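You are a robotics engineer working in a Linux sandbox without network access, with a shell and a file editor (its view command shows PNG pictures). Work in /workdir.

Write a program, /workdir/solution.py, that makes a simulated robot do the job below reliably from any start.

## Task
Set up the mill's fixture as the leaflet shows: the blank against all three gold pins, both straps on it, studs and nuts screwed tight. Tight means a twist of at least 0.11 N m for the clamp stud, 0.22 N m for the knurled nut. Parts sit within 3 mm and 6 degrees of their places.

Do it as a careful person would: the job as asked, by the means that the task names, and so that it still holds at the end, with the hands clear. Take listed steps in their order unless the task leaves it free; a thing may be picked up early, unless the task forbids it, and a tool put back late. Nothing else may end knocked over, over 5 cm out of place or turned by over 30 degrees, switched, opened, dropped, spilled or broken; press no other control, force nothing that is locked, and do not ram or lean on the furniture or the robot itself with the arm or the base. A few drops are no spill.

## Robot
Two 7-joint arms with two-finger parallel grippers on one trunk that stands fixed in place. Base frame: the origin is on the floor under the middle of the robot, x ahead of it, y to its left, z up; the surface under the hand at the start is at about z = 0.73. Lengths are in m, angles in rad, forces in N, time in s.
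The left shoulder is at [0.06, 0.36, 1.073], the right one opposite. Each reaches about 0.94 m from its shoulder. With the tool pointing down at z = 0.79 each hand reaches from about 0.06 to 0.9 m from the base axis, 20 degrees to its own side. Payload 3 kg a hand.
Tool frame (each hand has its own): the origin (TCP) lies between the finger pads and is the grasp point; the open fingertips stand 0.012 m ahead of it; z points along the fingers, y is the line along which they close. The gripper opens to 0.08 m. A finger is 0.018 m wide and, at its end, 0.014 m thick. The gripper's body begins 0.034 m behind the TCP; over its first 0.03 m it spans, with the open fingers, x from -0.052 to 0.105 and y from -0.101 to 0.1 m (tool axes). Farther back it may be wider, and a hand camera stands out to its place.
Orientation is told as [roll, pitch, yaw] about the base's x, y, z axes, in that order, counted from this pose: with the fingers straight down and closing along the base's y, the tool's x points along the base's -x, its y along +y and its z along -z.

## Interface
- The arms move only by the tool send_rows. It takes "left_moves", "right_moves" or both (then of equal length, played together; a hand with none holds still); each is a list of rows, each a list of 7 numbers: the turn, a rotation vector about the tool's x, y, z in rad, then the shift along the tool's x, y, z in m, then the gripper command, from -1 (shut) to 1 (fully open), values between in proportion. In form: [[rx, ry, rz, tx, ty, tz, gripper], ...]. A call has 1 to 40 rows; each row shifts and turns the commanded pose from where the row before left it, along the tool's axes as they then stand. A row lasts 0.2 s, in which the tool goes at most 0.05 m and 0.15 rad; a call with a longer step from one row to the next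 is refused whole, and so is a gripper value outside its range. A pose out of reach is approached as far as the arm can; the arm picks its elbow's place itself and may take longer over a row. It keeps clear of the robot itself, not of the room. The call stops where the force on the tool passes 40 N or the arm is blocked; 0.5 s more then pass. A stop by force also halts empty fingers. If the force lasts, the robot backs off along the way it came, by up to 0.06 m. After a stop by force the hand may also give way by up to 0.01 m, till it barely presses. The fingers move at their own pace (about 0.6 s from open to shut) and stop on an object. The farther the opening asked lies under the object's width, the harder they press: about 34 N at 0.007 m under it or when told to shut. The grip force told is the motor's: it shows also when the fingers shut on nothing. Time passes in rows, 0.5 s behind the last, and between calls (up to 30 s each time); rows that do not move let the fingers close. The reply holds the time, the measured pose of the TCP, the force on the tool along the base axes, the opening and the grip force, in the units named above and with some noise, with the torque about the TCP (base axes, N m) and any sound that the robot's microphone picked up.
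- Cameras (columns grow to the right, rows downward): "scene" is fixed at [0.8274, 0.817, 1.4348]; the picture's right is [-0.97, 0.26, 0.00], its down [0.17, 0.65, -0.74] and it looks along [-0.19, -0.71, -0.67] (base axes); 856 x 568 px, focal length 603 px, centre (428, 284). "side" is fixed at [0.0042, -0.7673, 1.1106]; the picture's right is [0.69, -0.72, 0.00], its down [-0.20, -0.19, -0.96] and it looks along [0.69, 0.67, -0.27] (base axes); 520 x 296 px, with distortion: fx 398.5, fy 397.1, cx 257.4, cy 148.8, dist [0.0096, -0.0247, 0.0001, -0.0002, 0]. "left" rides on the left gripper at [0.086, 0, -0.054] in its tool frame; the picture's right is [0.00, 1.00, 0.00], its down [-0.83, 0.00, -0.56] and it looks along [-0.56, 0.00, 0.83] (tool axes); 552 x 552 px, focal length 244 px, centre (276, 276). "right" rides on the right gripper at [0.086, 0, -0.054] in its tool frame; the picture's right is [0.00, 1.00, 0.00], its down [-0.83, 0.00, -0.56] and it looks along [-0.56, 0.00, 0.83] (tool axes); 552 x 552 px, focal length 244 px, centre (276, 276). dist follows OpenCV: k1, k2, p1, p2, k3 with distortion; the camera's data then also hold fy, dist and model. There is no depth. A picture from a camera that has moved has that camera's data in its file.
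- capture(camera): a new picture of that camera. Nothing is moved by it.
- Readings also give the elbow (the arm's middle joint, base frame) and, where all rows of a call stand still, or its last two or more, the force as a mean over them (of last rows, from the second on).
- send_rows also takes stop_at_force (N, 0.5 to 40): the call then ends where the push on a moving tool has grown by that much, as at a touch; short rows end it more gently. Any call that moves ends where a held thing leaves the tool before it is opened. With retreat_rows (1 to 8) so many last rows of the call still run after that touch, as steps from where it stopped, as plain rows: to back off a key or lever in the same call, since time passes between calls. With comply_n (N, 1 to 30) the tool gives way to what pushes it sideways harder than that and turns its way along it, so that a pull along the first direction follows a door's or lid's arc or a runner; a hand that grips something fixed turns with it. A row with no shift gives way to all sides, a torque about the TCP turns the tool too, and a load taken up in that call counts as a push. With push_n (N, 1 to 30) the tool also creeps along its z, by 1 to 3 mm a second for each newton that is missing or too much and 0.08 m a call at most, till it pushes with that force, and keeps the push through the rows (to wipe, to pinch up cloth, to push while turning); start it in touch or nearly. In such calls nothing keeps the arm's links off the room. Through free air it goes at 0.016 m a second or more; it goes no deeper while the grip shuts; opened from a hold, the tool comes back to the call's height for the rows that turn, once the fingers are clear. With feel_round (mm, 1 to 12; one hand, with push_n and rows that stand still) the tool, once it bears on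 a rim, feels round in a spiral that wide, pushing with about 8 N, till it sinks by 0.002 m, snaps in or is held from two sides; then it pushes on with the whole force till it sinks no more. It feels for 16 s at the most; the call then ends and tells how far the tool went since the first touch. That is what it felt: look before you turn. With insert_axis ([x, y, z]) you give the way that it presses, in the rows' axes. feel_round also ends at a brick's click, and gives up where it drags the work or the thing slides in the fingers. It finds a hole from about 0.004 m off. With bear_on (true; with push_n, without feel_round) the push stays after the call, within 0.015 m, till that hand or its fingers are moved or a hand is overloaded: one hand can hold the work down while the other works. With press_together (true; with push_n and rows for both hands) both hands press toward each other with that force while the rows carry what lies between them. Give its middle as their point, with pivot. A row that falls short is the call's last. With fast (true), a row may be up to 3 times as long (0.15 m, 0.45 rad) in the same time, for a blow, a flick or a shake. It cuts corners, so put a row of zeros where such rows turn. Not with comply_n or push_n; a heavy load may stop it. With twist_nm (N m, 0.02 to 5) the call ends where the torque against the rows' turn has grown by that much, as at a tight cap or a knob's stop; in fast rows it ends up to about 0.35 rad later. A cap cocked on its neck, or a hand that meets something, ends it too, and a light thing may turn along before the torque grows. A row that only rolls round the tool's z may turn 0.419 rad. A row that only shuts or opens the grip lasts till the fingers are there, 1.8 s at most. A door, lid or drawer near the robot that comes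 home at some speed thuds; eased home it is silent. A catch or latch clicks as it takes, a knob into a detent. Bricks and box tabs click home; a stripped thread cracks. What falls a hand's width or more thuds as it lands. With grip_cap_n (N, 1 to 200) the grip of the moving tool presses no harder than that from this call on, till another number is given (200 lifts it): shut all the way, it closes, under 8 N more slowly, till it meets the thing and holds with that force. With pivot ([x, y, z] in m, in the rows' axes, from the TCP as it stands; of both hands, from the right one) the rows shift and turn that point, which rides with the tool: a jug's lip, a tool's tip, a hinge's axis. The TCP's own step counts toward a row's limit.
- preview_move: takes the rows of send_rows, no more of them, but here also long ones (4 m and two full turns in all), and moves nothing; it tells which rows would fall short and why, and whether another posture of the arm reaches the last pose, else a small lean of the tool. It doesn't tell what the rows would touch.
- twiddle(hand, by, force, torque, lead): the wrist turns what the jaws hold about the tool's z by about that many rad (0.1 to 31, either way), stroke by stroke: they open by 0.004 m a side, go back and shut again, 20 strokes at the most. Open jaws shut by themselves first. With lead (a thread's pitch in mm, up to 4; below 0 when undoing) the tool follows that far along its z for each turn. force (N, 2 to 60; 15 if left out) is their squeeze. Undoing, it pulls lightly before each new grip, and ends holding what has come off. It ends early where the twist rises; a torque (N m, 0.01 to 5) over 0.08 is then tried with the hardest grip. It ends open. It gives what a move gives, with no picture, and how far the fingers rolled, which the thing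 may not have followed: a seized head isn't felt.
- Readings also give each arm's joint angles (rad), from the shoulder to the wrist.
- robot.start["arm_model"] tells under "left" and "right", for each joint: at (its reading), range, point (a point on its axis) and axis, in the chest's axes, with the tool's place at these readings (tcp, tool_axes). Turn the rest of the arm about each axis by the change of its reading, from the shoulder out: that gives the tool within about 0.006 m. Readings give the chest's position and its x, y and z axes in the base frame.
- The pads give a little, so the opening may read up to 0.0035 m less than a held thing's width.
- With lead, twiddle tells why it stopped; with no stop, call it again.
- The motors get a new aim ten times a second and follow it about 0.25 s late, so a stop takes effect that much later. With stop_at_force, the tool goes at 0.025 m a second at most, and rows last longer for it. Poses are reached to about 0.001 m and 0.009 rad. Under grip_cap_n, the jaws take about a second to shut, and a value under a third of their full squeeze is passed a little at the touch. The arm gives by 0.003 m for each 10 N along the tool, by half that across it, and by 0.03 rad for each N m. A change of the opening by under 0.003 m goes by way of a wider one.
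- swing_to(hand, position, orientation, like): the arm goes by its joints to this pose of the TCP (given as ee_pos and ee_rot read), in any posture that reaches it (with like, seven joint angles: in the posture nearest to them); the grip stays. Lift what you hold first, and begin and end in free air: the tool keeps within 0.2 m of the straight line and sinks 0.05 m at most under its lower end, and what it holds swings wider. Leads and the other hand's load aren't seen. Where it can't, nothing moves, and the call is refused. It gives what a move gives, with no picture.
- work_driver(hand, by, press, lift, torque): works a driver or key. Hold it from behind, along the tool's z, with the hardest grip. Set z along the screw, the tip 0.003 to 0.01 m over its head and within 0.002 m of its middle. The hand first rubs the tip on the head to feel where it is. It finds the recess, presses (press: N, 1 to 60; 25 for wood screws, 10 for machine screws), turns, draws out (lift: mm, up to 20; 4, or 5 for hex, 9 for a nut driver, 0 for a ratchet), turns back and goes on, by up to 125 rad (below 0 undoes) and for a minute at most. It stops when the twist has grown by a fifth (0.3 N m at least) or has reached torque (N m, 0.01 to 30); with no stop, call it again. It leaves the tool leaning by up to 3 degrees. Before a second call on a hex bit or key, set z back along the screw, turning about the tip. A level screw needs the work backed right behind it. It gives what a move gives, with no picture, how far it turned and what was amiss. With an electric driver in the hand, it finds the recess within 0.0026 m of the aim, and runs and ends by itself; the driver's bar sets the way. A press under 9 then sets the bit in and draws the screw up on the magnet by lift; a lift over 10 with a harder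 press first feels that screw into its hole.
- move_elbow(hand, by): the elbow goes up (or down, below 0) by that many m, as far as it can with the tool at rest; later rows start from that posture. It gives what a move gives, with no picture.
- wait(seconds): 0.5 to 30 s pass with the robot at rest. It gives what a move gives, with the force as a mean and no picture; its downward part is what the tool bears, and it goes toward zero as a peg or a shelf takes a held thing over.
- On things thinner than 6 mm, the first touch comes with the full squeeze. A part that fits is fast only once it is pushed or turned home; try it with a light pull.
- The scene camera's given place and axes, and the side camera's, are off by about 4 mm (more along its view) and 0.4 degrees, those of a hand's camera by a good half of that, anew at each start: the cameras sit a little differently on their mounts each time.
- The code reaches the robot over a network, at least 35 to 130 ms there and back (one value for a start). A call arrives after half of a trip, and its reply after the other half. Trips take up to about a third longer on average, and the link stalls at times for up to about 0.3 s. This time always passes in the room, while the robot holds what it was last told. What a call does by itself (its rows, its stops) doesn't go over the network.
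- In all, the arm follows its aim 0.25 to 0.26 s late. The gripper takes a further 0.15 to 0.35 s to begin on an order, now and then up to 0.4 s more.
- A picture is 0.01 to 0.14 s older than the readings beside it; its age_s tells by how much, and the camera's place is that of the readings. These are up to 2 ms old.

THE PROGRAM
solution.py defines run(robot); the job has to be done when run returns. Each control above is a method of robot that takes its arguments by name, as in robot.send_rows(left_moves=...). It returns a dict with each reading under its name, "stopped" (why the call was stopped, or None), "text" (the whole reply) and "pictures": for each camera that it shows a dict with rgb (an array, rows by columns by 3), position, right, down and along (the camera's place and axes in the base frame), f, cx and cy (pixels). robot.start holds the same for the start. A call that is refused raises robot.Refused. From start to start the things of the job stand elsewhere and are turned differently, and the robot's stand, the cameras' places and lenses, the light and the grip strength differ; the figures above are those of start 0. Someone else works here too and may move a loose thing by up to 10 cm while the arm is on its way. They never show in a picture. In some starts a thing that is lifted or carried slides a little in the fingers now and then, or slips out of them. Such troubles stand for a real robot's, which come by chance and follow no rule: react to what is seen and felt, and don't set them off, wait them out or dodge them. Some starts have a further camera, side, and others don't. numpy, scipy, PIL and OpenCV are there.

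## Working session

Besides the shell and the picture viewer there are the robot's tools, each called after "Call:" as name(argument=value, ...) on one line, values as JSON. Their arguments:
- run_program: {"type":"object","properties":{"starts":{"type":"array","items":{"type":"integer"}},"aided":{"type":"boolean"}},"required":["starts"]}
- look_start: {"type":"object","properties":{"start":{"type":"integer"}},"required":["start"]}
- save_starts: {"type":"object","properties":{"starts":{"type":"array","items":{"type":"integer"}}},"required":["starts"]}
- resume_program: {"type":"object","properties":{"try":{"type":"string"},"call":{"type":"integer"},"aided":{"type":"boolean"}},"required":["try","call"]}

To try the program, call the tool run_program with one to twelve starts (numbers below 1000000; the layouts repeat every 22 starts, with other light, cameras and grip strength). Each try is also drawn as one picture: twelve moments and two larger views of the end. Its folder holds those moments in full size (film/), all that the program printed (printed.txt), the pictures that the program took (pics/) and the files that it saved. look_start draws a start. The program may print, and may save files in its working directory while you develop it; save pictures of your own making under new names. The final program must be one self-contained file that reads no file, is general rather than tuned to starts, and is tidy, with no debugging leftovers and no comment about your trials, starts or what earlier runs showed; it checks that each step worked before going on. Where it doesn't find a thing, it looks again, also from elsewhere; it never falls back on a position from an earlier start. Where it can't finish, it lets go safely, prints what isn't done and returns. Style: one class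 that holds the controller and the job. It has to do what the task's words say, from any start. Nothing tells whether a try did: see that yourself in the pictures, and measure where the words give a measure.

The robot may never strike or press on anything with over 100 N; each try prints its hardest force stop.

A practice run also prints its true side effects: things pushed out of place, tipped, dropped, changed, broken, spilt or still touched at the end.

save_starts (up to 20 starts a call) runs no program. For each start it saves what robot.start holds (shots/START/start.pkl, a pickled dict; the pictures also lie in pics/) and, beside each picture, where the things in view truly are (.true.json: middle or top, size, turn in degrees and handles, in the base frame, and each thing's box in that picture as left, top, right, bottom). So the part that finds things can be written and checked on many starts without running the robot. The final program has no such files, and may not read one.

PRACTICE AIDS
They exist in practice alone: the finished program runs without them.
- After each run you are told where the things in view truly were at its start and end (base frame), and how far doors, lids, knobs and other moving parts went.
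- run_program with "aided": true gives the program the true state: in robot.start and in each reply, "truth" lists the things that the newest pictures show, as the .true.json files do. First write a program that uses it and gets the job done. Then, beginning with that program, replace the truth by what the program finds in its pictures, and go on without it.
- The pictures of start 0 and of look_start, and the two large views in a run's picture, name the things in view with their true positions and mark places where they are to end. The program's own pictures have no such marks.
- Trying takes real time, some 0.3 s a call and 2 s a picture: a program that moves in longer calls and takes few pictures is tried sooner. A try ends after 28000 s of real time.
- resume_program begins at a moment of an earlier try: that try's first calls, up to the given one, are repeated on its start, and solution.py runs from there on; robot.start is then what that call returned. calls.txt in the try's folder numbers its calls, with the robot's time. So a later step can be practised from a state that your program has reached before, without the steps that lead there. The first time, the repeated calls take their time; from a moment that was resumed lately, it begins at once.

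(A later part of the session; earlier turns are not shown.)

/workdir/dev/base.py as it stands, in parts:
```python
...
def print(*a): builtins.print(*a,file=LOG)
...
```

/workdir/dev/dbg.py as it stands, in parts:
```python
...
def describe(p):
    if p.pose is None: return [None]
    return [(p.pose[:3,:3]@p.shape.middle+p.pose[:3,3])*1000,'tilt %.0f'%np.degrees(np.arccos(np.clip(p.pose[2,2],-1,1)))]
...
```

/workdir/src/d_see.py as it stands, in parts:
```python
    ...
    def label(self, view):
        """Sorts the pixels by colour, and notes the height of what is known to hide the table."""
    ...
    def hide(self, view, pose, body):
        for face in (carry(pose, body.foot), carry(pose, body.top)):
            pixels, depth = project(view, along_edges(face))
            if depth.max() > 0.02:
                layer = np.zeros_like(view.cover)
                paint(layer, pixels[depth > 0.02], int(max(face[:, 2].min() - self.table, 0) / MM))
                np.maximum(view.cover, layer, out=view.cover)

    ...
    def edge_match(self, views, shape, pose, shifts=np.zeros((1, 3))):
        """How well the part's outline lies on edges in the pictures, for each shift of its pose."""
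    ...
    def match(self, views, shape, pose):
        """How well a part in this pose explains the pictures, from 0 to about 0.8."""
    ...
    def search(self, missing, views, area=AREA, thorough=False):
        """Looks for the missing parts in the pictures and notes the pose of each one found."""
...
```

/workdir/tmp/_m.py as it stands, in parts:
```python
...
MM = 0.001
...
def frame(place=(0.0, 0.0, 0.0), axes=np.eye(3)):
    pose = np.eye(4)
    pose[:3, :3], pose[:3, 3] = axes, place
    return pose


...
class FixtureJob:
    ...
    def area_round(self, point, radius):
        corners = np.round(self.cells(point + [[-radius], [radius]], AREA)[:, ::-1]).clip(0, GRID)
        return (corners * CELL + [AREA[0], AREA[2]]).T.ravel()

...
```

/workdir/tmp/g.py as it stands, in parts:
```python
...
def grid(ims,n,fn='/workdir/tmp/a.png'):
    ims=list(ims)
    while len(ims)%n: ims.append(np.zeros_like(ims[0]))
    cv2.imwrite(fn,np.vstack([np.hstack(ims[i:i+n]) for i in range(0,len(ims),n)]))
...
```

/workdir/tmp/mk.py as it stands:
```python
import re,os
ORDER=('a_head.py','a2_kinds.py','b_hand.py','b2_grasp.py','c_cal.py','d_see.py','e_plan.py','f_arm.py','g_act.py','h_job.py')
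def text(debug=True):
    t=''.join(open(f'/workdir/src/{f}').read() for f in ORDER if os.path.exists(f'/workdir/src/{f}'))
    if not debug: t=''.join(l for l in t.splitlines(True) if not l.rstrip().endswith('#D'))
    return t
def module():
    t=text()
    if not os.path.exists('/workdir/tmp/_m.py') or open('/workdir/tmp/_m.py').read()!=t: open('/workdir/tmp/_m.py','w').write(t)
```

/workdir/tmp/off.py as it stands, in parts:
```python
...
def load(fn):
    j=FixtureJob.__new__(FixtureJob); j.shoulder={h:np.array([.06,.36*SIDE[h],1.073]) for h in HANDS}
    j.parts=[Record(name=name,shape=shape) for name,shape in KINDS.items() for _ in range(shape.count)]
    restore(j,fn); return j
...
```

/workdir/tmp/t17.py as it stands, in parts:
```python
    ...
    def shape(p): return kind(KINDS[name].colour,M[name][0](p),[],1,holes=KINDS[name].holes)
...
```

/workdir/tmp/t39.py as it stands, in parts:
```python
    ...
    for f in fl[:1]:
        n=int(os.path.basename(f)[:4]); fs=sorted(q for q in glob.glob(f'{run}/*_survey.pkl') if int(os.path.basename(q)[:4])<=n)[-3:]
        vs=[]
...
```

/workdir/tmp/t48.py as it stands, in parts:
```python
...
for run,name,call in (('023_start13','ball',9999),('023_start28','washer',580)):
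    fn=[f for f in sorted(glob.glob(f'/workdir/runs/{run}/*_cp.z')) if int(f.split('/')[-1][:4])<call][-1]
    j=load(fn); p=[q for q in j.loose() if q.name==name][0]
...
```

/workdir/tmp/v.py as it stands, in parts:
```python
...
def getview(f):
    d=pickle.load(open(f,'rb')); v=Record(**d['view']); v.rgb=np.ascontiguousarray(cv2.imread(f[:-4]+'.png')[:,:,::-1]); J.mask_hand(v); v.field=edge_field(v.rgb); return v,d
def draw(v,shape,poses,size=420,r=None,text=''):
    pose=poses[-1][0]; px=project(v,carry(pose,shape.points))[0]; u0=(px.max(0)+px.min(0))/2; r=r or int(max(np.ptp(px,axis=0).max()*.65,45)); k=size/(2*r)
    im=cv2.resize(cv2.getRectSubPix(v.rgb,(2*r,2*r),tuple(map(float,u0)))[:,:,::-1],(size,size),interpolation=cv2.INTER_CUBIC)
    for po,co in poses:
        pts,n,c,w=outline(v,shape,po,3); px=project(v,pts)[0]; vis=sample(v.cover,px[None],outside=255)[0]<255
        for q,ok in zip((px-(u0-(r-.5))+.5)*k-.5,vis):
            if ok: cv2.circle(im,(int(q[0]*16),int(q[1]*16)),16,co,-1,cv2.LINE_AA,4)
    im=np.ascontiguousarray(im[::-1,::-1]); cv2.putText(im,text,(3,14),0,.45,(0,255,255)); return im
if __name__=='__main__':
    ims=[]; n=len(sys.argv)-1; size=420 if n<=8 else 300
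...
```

```bash
cd /workdir && for s in 44 45 46 47 48 49 50 51 52 97 54 55; do echo "== $s"; grep -E "FORCED|LOST|RESEAT|DRAG|SET DOWN|TROUBLE" runs/024_start$s/log.txt | awk '{ $2=""; $3=""; $4=""; print }' | sed -E 's/np.float64//; s/([0-9]\.[0-9])[0-9]+/\1/g; s/  +/ /g' | grep -v -E "^[0-9]+ LOST" | cut -c1-100 | head -14; done
```

```text
== 44
60 FORCED DROP stud row 3 of 31 [729.2 344.9 914.2]
145 TROUBLE a stud cannot be found
== 45
58 FORCED DROP stud row 18 of 24 [615.7 -26.8 884.5]
217 FORCED DROP button row 14 of 32 [613.5 5.6 908.3]
321 DRAG button None
321 TROUBLE no grip takes a button to its place
== 46
112 FORCED DROP stud row 12 of 26 [671.7 125.4 951. ]
208 FORCED DROP button row 8 of 18 [667.9 136.3 913.7]
252 FORCED DROP button row 8 of 24 [720.6 198.4 872.1]
336 TROUBLE a button cannot be found
== 47
333 FORCED DROP post row 16 of 25 [673.8 164.2 903.2]
376 DRAG post None
376 TROUBLE no grip takes a post to its place
== 48
58 FORCED DROP stud row 19 of 24 [661.5 74.5 884.2]
59 SET DOWN stud [664.3 107.1 780.3]
106 FORCED DROP stud row 13 of 22 [666.7 103. 876.7]
304 FORCED DROP pin row 4 of 29 [602.7 293.3 830.5]
362 FORCED DROP pin row 13 of 19 [679.6 48.5 874.6]
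389 DRAG pin ('left', (8.2), 42, array([18.4, 7.6, 0. ]))
483 FORCED DROP block row 30 of 37 [606.8 -91.8 851.9]
570 TROUBLE a block cannot be found
== 49
60 FORCED DROP stud row 18 of 22 [615.4 124.7 884.7]
69 RESEAT stud True
140 FORCED DROP stud row 11 of 29 [623. 149.3 951.8]
253 TROUBLE a stud cannot be found
== 50
60 FORCED DROP stud row 24 of 31 [715.4 -61.5 883.3]
100 FORCED DROP stud row 11 of 28 [722.4 96.4 880.5]
253 FORCED DROP button row 15 of 24 [694.8 15. 852.8]
281 FORCED DROP button row 1 of 28 [807. 403.1 827.5]
328 FORCED DROP pin row 11 of 30 [647.8 215.6 840.7]
385 FORCED DROP pin row 18 of 22 [731.5 97.3 858.2]
400 DRAG pin ('left', (15.1), 42, array([-17.2, 41.5, 0. ]))
414 DRAG pin ('left', (13.9), 44, array([18.4, 7.6, 0. ]))
428 DRAG pin ('left', (7.5), 38, array([-45., 0., 0.]))
442 DRAG pin ('left', (13.6), 44, array([18.4, -7.6, 0. ]))
456 DRAG pin ('left', (8.2), 44, array([-45., 0., 0.]))
590 FORCED DROP block row 10 of 27 [542. 169.4 823.5]
686 FORCED DROP blank row 7 of 18 [668.2 -1. 903.2]
754 FORCED DROP strap row 15 of 29 [ 713.9 -193.3 868.7]
== 51
201 DRAG button ('left', (5.0), 18, array([18.4, 7.6, 0. ]))
222 FORCED DROP button row 15 of 31 [603.8 14.4 853.1]
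383 FORCED DROP block row 13 of 20 [613.7 57.3 843.9]
457 TROUBLE a block cannot be found
== 52
164 FORCED DROP button row 12 of 25 [701.7 179.1 913.3]
216 DRAG button None
216 TROUBLE no grip takes a button to its place
== 97
239 FORCED DROP pin row 8 of 30 [624.8 276.2 813.7]
297 FORCED DROP post row 3 of 24 [773.8 268.1 816. ]
348 FORCED DROP block row 13 of 25 [ 600.6 -125.9 916. ]
395 DRAG block ('right', (6.9), 36, array([-56.5, -56.5, 0. ]))
492 FORCED DROP blank row 9 of 21 [585.6 -90.1 905.1]
628 FORCED DROP washer row 19 of 25 [613. 73. 898.9]
684 FORCED DROP nut row 24 of 28 [ 612.3 -114.6 910.1]
693 RESEAT nut True
== 54
60 FORCED DROP stud row 1 of 23 [678.9 416.7 841.4]
77 SET DOWN stud [613.0 205.1 781.0]
149 FORCED DROP stud row 6 of 29 [675. 345.3 852. ]
234 TROUBLE a stud cannot be found
== 55
59 FORCED DROP stud row 12 of 26 [620.9 174.1 853.9]
142 TROUBLE a stud cannot be found
```

```bash
cd /workdir && for s in 44 46 48; do echo "== $s"; W=160 tmp/L 024_start$s | tac | sed '/FORCED/q' | tac | grep -E "FORCED|inspect|search|stray" | head -16; done; ls runs/024_start44 | grep survey.png | tr '\n' ' '
```

```text
== 44
60 116.2 FORCED DROP stud row 3 of 31 [729.2 344.9 914.2]
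69 134.3 search stud [0.33]
69 134.3 inspect stud [728.71 344.59 760.4 ] 0.04 -> 0.33 [697.94 376.2 760.39] tilt 90 strays []
75 148.6 search stud [0.43]
75 148.6 inspect stud [728.71 344.59 760.4 ] 0.16 -> 0.43 [695.56 384.38 760.39] tilt 90 strays []
81 165.3 search stud [0.37]
81 165.3 inspect stud [695.56 384.38 760.39] 0.04 -> 0.37 [695.73 384.54 760.4 ] tilt 90 strays []
106 208.6 search stud [0.49, 0.42, 0.31, 0.3, 0.28]
114 237.6 search stud [0.36]
114 237.6 inspect stud [1001.45 -171.7 772.4 ] 0.04 -> 0.36 [ 971.43 -137.86 740.39] tilt 90 strays []
139 281.1 search stud [0.32, 0.3, 0.28]
145 306.3 search stud [0.33]
145 306.3 inspect stud [651.43 22.81 761.4 ] 0.04 -> 0.33 [628.05 54.55 761.35] tilt 90 strays []
== 46
252 558.3 FORCED DROP button row 8 of 24 [720.6 198.4 872.1]
261 574.9 search button [0.31]
261 574.9 inspect button [721.16 198.54 760.42] 0.04 -> 0.31 [710.77 228.55 739.21] tilt 90 strays []
267 588.6 search button [0.49, 0.28]
267 588.6 inspect button [721.16 198.54 760.42] 0.16 -> 0.49 [716.19 238.77 739.21] tilt 90 strays []
273 603.3 search button [0.36]
273 603.3 inspect button [716.19 238.77 739.21] 0.04 -> 0.36 [716.6 237.91 739.21] tilt 90 strays []
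298 647.9 search button [0.67, 0.35, 0.29]
305 667.0 search button [0.37]
305 667.0 inspect button [716.42 237.92 739.21] 0.04 -> 0.37 [716.44 237.88 739.21] tilt 90 strays []
330 708.5 search button [0.34, 0.29]
336 722.2 search button []
336 722.2 inspect button [590.19 -18.82 739.22] 0.04 -> 0 None strays []
== 48
483 1051.8 FORCED DROP block row 30 of 37 [606.8 -91.8 851.9]
498 1082.8 search block []
498 1082.8 inspect block [607.23 -91.58 837.87] 0.04 -> 0 None strays []
504 1096.5 search block []
504 1096.5 inspect block [607.23 -91.58 837.87] 0.16 -> 0 None strays []
529 1137.2 search block [0.29]
537 1155.1 search block []
537 1155.1 inspect block [ 663.07 -365.7 753.03] 0.04 -> 0 None strays []
562 1198.3 search block [0.36]
570 1216.8 search block []
570 1216.8 inspect block [ 665.1 -366.78 751.37] 0.04 -> 0 None strays []
0065_survey.png 0067_survey.png 0069_survey.png 0071_survey.png 0073_survey.png 0075_survey.png 0077_survey.png 0079_survey.png 0081_survey.png 0109_survey.png 0112_survey.png 0114_survey.png 0141_survey.png 0143_survey.png 0145_survey.png 
```

```bash
cd /workdir && for s in 48 51; do W=200 tmp/L 024_start$s "FORCED DROP block" | head -8; done; cd tmp && export OMP_NUM_THREADS=1 OPENBLAS_NUM_THREADS=1 && cat > t49.py <<'E'
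from off import *
import v as V, g
np.set_printoptions(precision=2,suppress=True,linewidth=200)
def views_at(run,call):
    R=f'/workdir/runs/{run}/'
    j=load([f for f in sorted(glob.glob(R+'*_cp.z')) if int(f.split('/')[-1][:4])<=call-6][-1])
    fs=[f for f in sorted(glob.glob(R+'*_survey.pkl')) if int(f.split('/')[-1][:4])<=call][-3:]
    views=[V.getview(f)[0] for f in fs]
    for v in views:
        j.label(v)
        for part in j.parts:
            if 'tray' in part.name and part.pose is not None: j.hide(v,part.pose,part.shape.pieces[0])
    return j,views
def redo(run,call,name,point,radius=.035):
    j,views=views_at(run,call); point=np.array(point)*MM
    loose=[q for q in j.loose() if q.name==name]
    moved=max(loose,key=lambda q:0)  # any
    for q in loose: q.pose=None
    j.search([moved],views,j.area_round(point,radius),thorough=True)
    return j,views,moved
if __name__=='__main__':
  ims=[]
  for a in (('024_start44',81,'stud',(696,384,760)),('024_start46',273,'button',(716,238,739)),('024_start54',170,'stud',(678,353,760))):
    j,views,p=redo(*a); print(a,p.score,describe(p))
    if p.pose is None: p.pose=frame(np.array(a[3])*MM-p.shape.middle)
    print([round(j.edge_match([v],p.shape,p.pose)[0],2) for v in views],[round(j.match([v],p.shape,p.pose),2) for v in views])
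    for v in views: ims.append(V.draw(v,p.shape,[(p.pose,(0,255,0))],330))
  g.grid(ims,3)
E
python t49.py
```

```text
483 1051.8 FORCED DROP block row 30 of 37 [606.8 -91.8 851.9]
484 1053.2 LOST block
492 1069.4 placed block 3 edges [ 0.02 -0.04 -0.05] off [0.03 0. 0.08] 0.00
498 1082.8 search block []
498 1082.8 inspect block [607.23 -91.58 837.87] 0.04 -> 0 None strays []
504 1096.5 search block []
504 1096.5 inspect block [607.23 -91.58 837.87] 0.16 -> 0 None strays []
529 1137.2 search block [0.29]
383 808.4 FORCED DROP block row 13 of 20 [613.7 57.3 843.9]
384 810.0 LOST block
392 830.1 placed block 3 edges [ 0.01 -0.05 -0.06] off [0.03 0. 0.03] -0.00
398 844.0 search block []
398 844.0 inspect block [614.03 57.77 830.83] 0.04 -> 0 None strays []
404 857.5 search block []
404 857.5 inspect block [614.03 57.77 830.83] 0.16 -> 0 None strays []
412 873.4 elbow left [ 0.08 0.61 -0.43 1.48 0.27 1.12 0.48]
('024_start44', 81, 'stud', (696, 384, 760)) 0.5800801485979541 [array([731.47, 354.12, 782.4 ]), 'tilt 0']
[np.float64(0.53), np.float64(0.62), np.float64(0.57)] [np.float64(0.53), np.float64(0.62), np.float64(0.57)]
('024_start46', 273, 'button', (716, 238, 739)) 0.35879887769418767 [array([716.6 , 237.91, 739.21]), 'tilt 90']
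[np.float64(0.0), np.float64(0.61), np.float64(0.35)] [0.0, np.float64(0.61), np.float64(0.1)]
('024_start54', 170, 'stud', (678, 353, 760)) 0.39536163945743635 [array([677.58, 352.57, 760.99]), 'tilt 90']
[np.float64(0.36), np.float64(0.42), np.float64(0.48)] [np.float64(0.36), np.float64(0.42), np.float64(0.48)]
```

View /workdir/tmp/a.png

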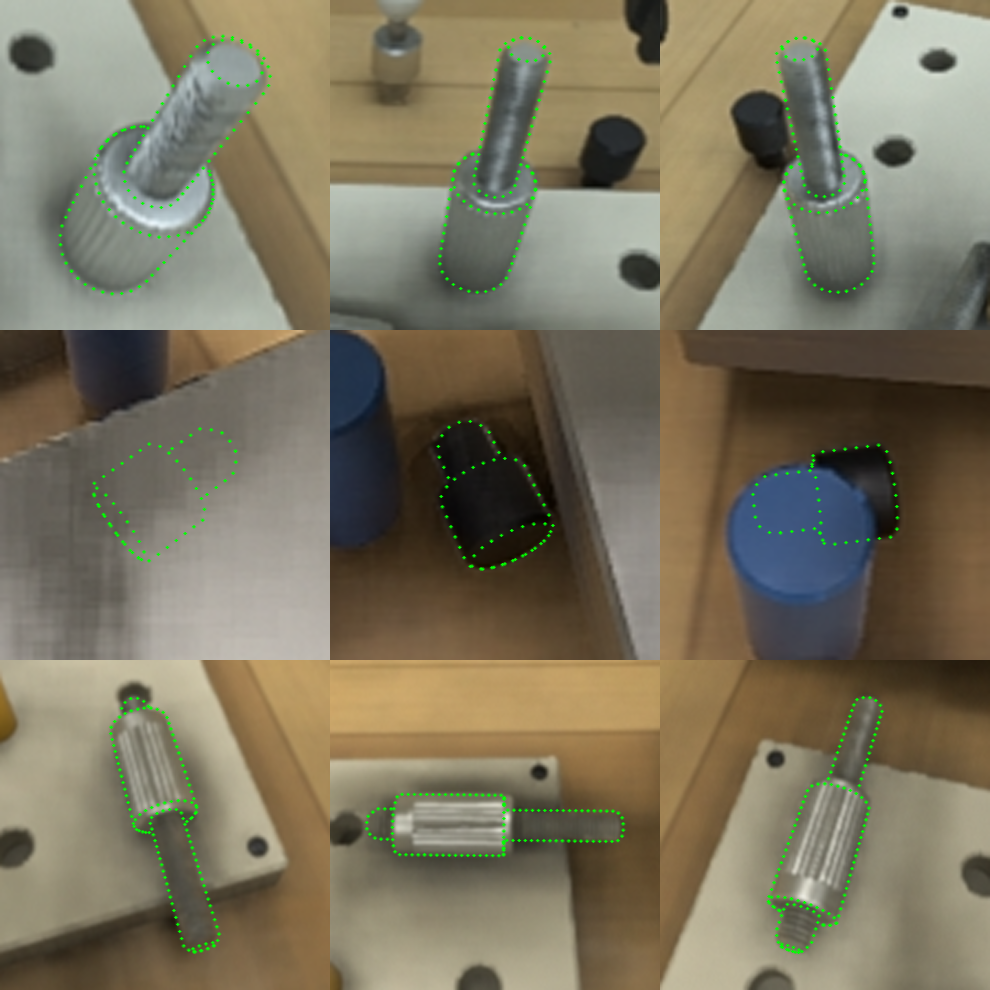

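```bash
cd /workdir && W=170 tmp/L 024_start50 "FORCED DROP pin row 18" | grep -v -E "^[0-9]+ [0-9.]+ (down|lifted|elbow|search)" | head -22; for s in 45 49 55 50; do echo "== $s"; W=160 tmp/L 024_start$s | tac | sed '/FORCED/q' | tac | grep -E "FORCED|inspect|stray|LOST|DRAG" | tail -8; done
```

```text
385 819.1 FORCED DROP pin row 18 of 22 [731.5 97.3 858.2]
386 820.3 LOST pin
394 838.2 placed pin 3 edges [0.14 0.1 0.1 ] off [-0.11 0.46 -1.73] 0.00
400 851.9 inspect pin [730.91 98.56 837.68] 0.04 -> 0.50 [719.92 102.56 798.24] tilt 90 strays []
400 851.9 DRAG pin ('left', np.float64(15.193764892529902), 42, array([-17.22, 41.57, 0. ]))
402 867.6 hover pin score 0.75 moved [0.02 0.07 0. ] 0.16
405 874.5 gripped 19.70 42 [-18.4, 4.5, 3.8] 11.30
414 891.7 inspect pin [714.93 106.31 798.67] 0.04 -> 0.47 [706.49 98.33 798.29] tilt 90 strays []
414 891.7 DRAG pin ('left', np.float64(13.999906221452498), 44, array([18.48, 7.65, 0. ]))
416 903.6 hover pin score 0.40 moved [-0.32 -0.07 0. ] 0.34
419 909.1 gripped 34.10 44 [1.9, 1.6, 2.4] 9.70
428 929.5 inspect pin [722.36 103.91 797.8 ] 0.04 -> 0.46 [717.86 102.59 798.29] tilt 90 strays []
428 929.5 DRAG pin ('left', np.float64(7.587867991218342), 38, array([-45., 0., 0.]))
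430 940.5 hover pin score 0.66 moved [-0.26 -0.02 0. ] 0.45
433 949.4 gripped 26.10 38 [-10.9, -1.8, 3.9] 10.30
442 969.7 inspect pin [712.86 100.72 804.77] 0.04 -> 0.51 [704.59 105.18 798.28] tilt 90 strays []
442 969.7 DRAG pin ('left', np.float64(13.681730620101575), 44, array([18.48, -7.65, 0. ]))
444 980.6 hover pin score 0.35 moved [0.01 0.03 0. ] 0.70
447 985.5 gripped 43.60 44 [0.5, 0.2, 0.1] 11.30
456 1005.1 inspect pin [723.14 98.14 798.68] 0.04 -> 0.58 [723.06 97.79 798.25] tilt 90 strays []
456 1005.1 DRAG pin ('left', np.float64(8.236256013636737), 44, array([-45., 0., 0.]))
458 1016.5 hover pin score 0.72 moved [0.19 0.03 0. ] 0.28
== 45
217 479.8 FORCED DROP button row 14 of 32 [613.5 5.6 908.3]
218 481.0 LOST button
226 499.6 inspect button [613.69 5.77 760.37] 0.04 -> 0 None strays []
232 513.2 inspect button [613.69 5.77 760.37] 0.16 -> 0.54 [697.79 -22.57 765.68] tilt 169 strays []
238 527.6 inspect button [697.79 -22.57 765.68] 0.04 -> 0 None strays []
272 592.5 inspect button [651.66 12.71 739.17] 0.04 -> 0 None strays []
304 654.0 inspect button [ 542.32 -222.52 743.37] 0.04 -> 0.48 [ 542.59 -227.02 743.37] tilt 0 strays []
321 692.5 DRAG button None
== 49
155 325.4 inspect stud [623.65 149.43 760.6 ] 0.16 -> 0.48 [669.49 208.56 740.6 ] tilt 90 strays []
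161 343.4 inspect stud [669.49 208.56 740.6 ] 0.04 -> 0.53 [669.04 208.46 740.55] tilt 90 strays []
169 359.5 LOST stud
177 376.1 inspect stud [594.59 119.03 760.6 ] 0.04 -> 0 None strays []
183 390.1 inspect stud [594.59 119.03 760.6 ] 0.16 -> 0.42 [698.95 93.3 761.6 ] tilt 90 strays []
189 408.5 inspect stud [698.95 93.3 761.6 ] 0.04 -> 0.34 [696.33 83.97 761.6 ] tilt 90 strays []
222 485.4 inspect stud [546.82 12.91 761.6 ] 0.04 -> 0.34 [529.71 30.66 761.6 ] tilt 90 strays []
253 557.4 inspect stud [545.14 84. 761.6 ] 0.04 -> 0.32 [528.88 67.06 761.6 ] tilt 90 strays []
== 55
59 122.8 FORCED DROP stud row 12 of 26 [620.9 174.1 853.9]
60 124.0 LOST stud
68 138.7 inspect stud [621.26 173.59 760.97] 0.04 -> 0.38 [594.34 190.73 760.97] tilt 90 strays []
74 152.8 inspect stud [621.26 173.59 760.97] 0.16 -> 0.43 [530.69 43.8 761.97] tilt 90 strays []
80 170.7 inspect stud [530.69 43.8 761.97] 0.04 -> 0.31 [527.34 18.73 761.94] tilt 90 strays []
111 249.9 inspect stud [545.86 -52.63 761.97] 0.04 -> 0 None strays []
142 325.1 inspect stud [529.86 -68.28 761.97] 0.04 -> 0.33 [527.3 -35.1 761.97] tilt 90 strays []
== 50
878 1956.2 FORCED DROP washer row 1 of 16 [ 766.6 -164.3 853.4]
879 1957.5 LOST washer
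887 1972.0 inspect washer [ 766.68 -163.9 760.49] 0.04 -> 0 None strays []
893 1985.8 inspect washer [ 766.68 -163.9 760.49] 0.16 -> 0.29 [796.85 -54.98 752.61] tilt 27 strays []
899 2000.3 inspect washer [796.85 -54.98 752.61] 0.04 -> 0.39 [798.92 -52.43 757.08] tilt 15 strays []
932 2057.1 inspect washer [629.29 -52.32 753.99] 0.04 -> 0 None strays []
964 2117.6 inspect washer [629.42 113.26 753.99] 0.04 -> 0.28 [629.1 113.85 753.99] tilt 0 strays []
```

```bash
cd /workdir && ls runs/024_start45/film/ | tail -4; ls runs/024_start45 | grep survey.png | tail -15 | tr '\n' ' '; cd tmp; python v.py /workdir/runs/024_start45/{0228,0230,0232,0300,0302,0304}_survey.pkl
```

```text
08_342s.png
09_430s.png
10_568s.png
11_704s.png
0222_survey.png 0224_survey.png 0226_survey.png 0228_survey.png 0230_survey.png 0232_survey.png 0234_survey.png 0236_survey.png 0238_survey.png 0268_survey.png 0270_survey.png 0272_survey.png 0300_survey.png 0302_survey.png 0304_survey.png 
```

View /workdir/tmp/a.png

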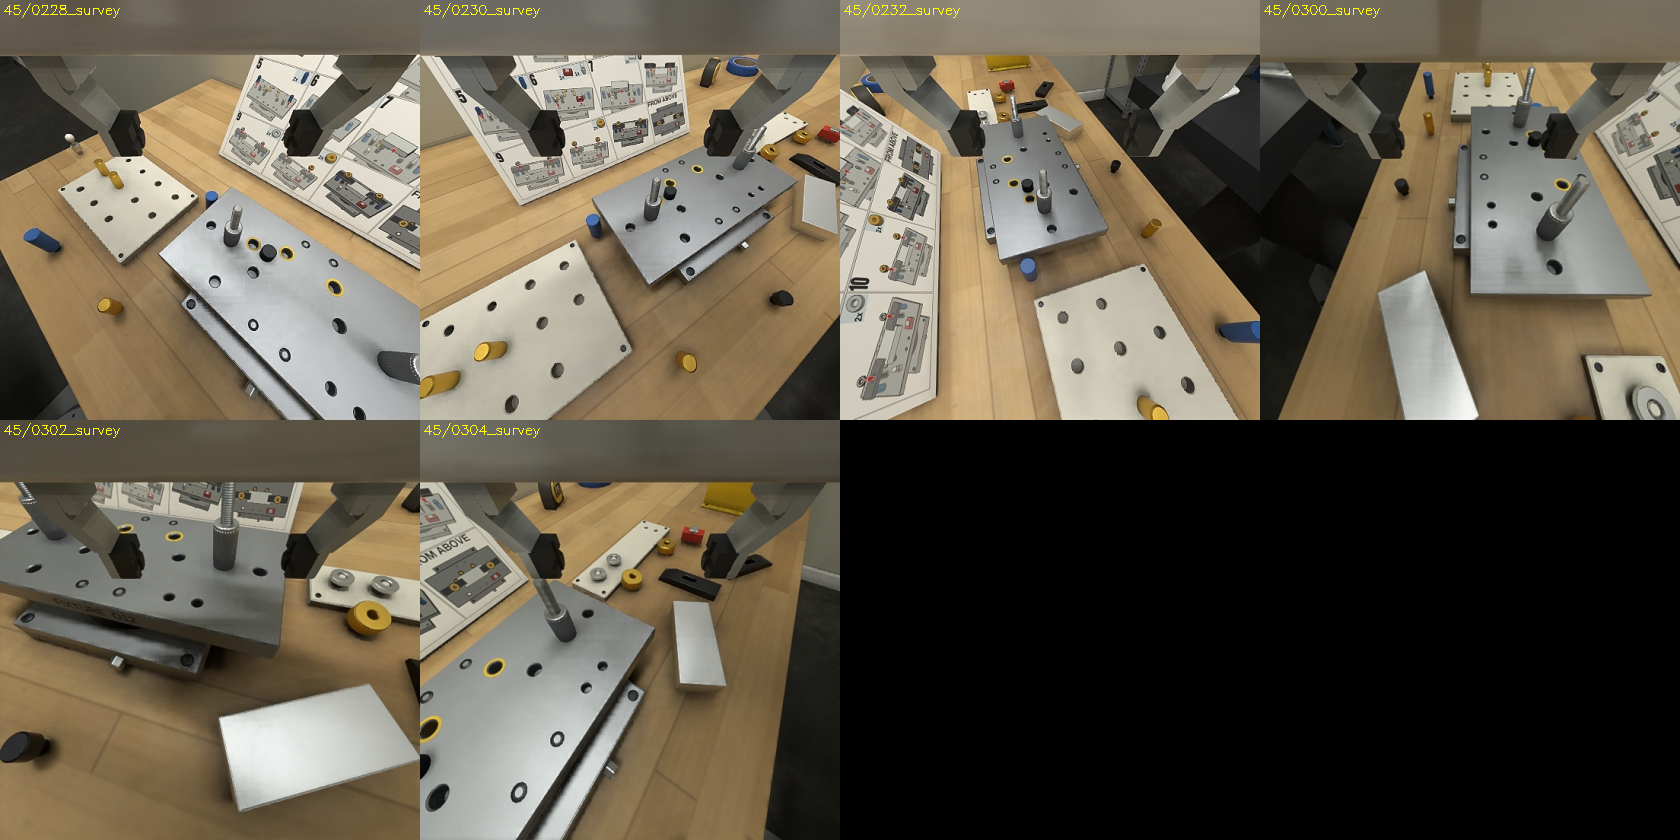

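```bash
cd /workdir; wc -l src/*; cat dev/stress.txt; cat dev/dbg.py
```

```text
  105 src/a2_kinds.py
  125 src/a_head.py
   90 src/b2_grasp.py
  163 src/b_hand.py
   98 src/c_cal.py
  333 src/d_see.py
  187 src/e_plan.py
  186 src/f_arm.py
  350 src/g_act.py
   92 src/h_job.py
 1729 total
0.3 1
import numpy as np, cv2, os, time, pickle
_S={'f':None,'job':None,'n':0}
np.set_printoptions(suppress=True,precision=2,linewidth=200)
def log(*a):
    j=_S['job']
    if j is None: return
    if _S['f'] is None: _S['f']=open('log.txt','w',buffering=1); _S['t0']=time.time()
    print('%4d %6.1f %5.0f %4.0f'%(_S['n'],j.state['clock'],time.time()-_S['t0'],time.process_time()),*[('%.2f'%x if isinstance(x,(float,np.floating)) else x) for x in a],file=_S['f'])
class Counted:
    def __init__(s,r): s.r=r; s.start=r.start; s.Refused=r.Refused
    def __getattr__(s,k):
        f=getattr(s.r,k)
        def g(**kw):
            _S['n']+=1; r=f(**kw)
            if r.get('stopped') or 'ound' in r.get('text','') and k!='capture':
                log('   ..',k,{a:b for a,b in kw.items() if 'moves' not in a},'|',' '.join(l for l in r['text'].split('\n') if not l.startswith(('left_','right_','chest','clock','left joints','right joints')))[:500])
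            return r
        return g
def attach(j):
    _S['job']=j; j.robot=Counted(j.robot)
    if os.path.exists('/workdir/dev/stress.txt'): stress(j,*open('/workdir/dev/stress.txt').read().split())
def stress(j,p,salt,*names):
    """drops held parts on purpose, to practise the recovery"""
    rng=np.random.default_rng([int(salt),int(abs(j.state['left_ee_pos'][0]*7+j.state['right_ee_pos'][1])*1e5)])
    travel,send,take=j.travel,j.send,j.take; st={'due':False,'now':False,'n':{}}
    def take2(move):
        n=move.part.name
        st['due']=rng.random()<float(p) and st['n'].get(id(move.part),0)<1 and (not names or n in names)
        return take(move)
    def travel2(hand,goal,opening=None,load=None):
        st['now']=load is not None and st['due']
        if st['now']: st['n'][id(load)]=1; st['name']=load.name
        st['due']=st['due'] and load is None
        return travel(hand,goal,opening,load)
    def send2(hand,poses,openings=None,**k):
        if not st['now'] or len(poses)<6: return send(hand,poses,openings,**k)
        st['now']=False; row=int(min(len(poses)-4,34,rng.uniform(0,20) if rng.random()<.75 else rng.uniform(0,len(poses))))
        o=np.zeros(row+4); o[row:]=j.width(hand)+6
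        send(hand,poses[:row+4],o); log('FORCED DROP',st['name'],'row',row,'of',len(poses),j.tool(hand)[:3,3]*1000)
        send(hand,[j.aim[hand]],0); return 'dropped'
    j.travel,j.send,j.take=travel2,send2,take2
def keep(name,**k):
    pickle.dump(k,open('%04d_%s.pkl'%(_S['n'],name),'wb'))
def keep_view(name,v,**k):
    cv2.imwrite('%04d_%s.png'%(_S['n'],name),v.rgb[:,:,::-1])
    keep(name,view={a:b for a,b in vars(v).items() if a not in('rgb','cover','labels','field')},**k)
FIELDS=('aim','doubt','opening','mount','plate','gains','table','fixture','active','bench','covered','clutter')
def checkpoint(j,name='cp'):
    import zlib
    d={k:getattr(j,k) for k in FIELDS}; d['parts']=[{k:v for k,v in vars(p).items() if k!='shape'} for p in j.parts]
    open('%04d_%s.z'%(_S['n'],name),'wb').write(zlib.compress(pickle.dumps(d)))
def restore(j,fn):
    import zlib
    d=pickle.loads(zlib.decompress(open(fn,'rb').read()))
    for p,q in zip(j.parts,d.pop('parts')): vars(p).update(q|{'misses':q['misses'] if isinstance(q.get('misses'),list) else []})
    vars(j).update(d); _S['n']=int(os.path.basename(fn)[:4])
def describe(p):
    if p.pose is None: return [None]
    return [(p.pose[:3,:3]@p.shape.middle+p.pose[:3,3])*1000,'tilt %.0f'%np.degrees(np.arccos(np.clip(p.pose[2,2],-1,1)))]
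def brief(j,h,tag=''):
    s=j.state; log(tag,'pos',np.array(s[h+'_ee_pos'])*1000,'q7 %.2f'%s[h+'_joint angles'][6],'F',s[h+'_ft_force'],'T',s[h+'_wrist_torque'],'w %.1f'%(s[h+'_width']*1000),'grip',s[h+'_finger_force'],s['stopped'])
def resumed(j):
    import zlib
    if j.state['clock']>1:
        def far(fn):
            d=pickle.loads(zlib.decompress(open(fn,'rb').read()))
            return sum(np.abs(d['aim'][h]-j.tool(h)).sum() for h in ('left','right'))
        fn=min(open('/workdir/dev/resume.txt').read().split(),key=far)
        restore(j,fn); j.get_bearings=lambda:None; log('resumed',fn)
```

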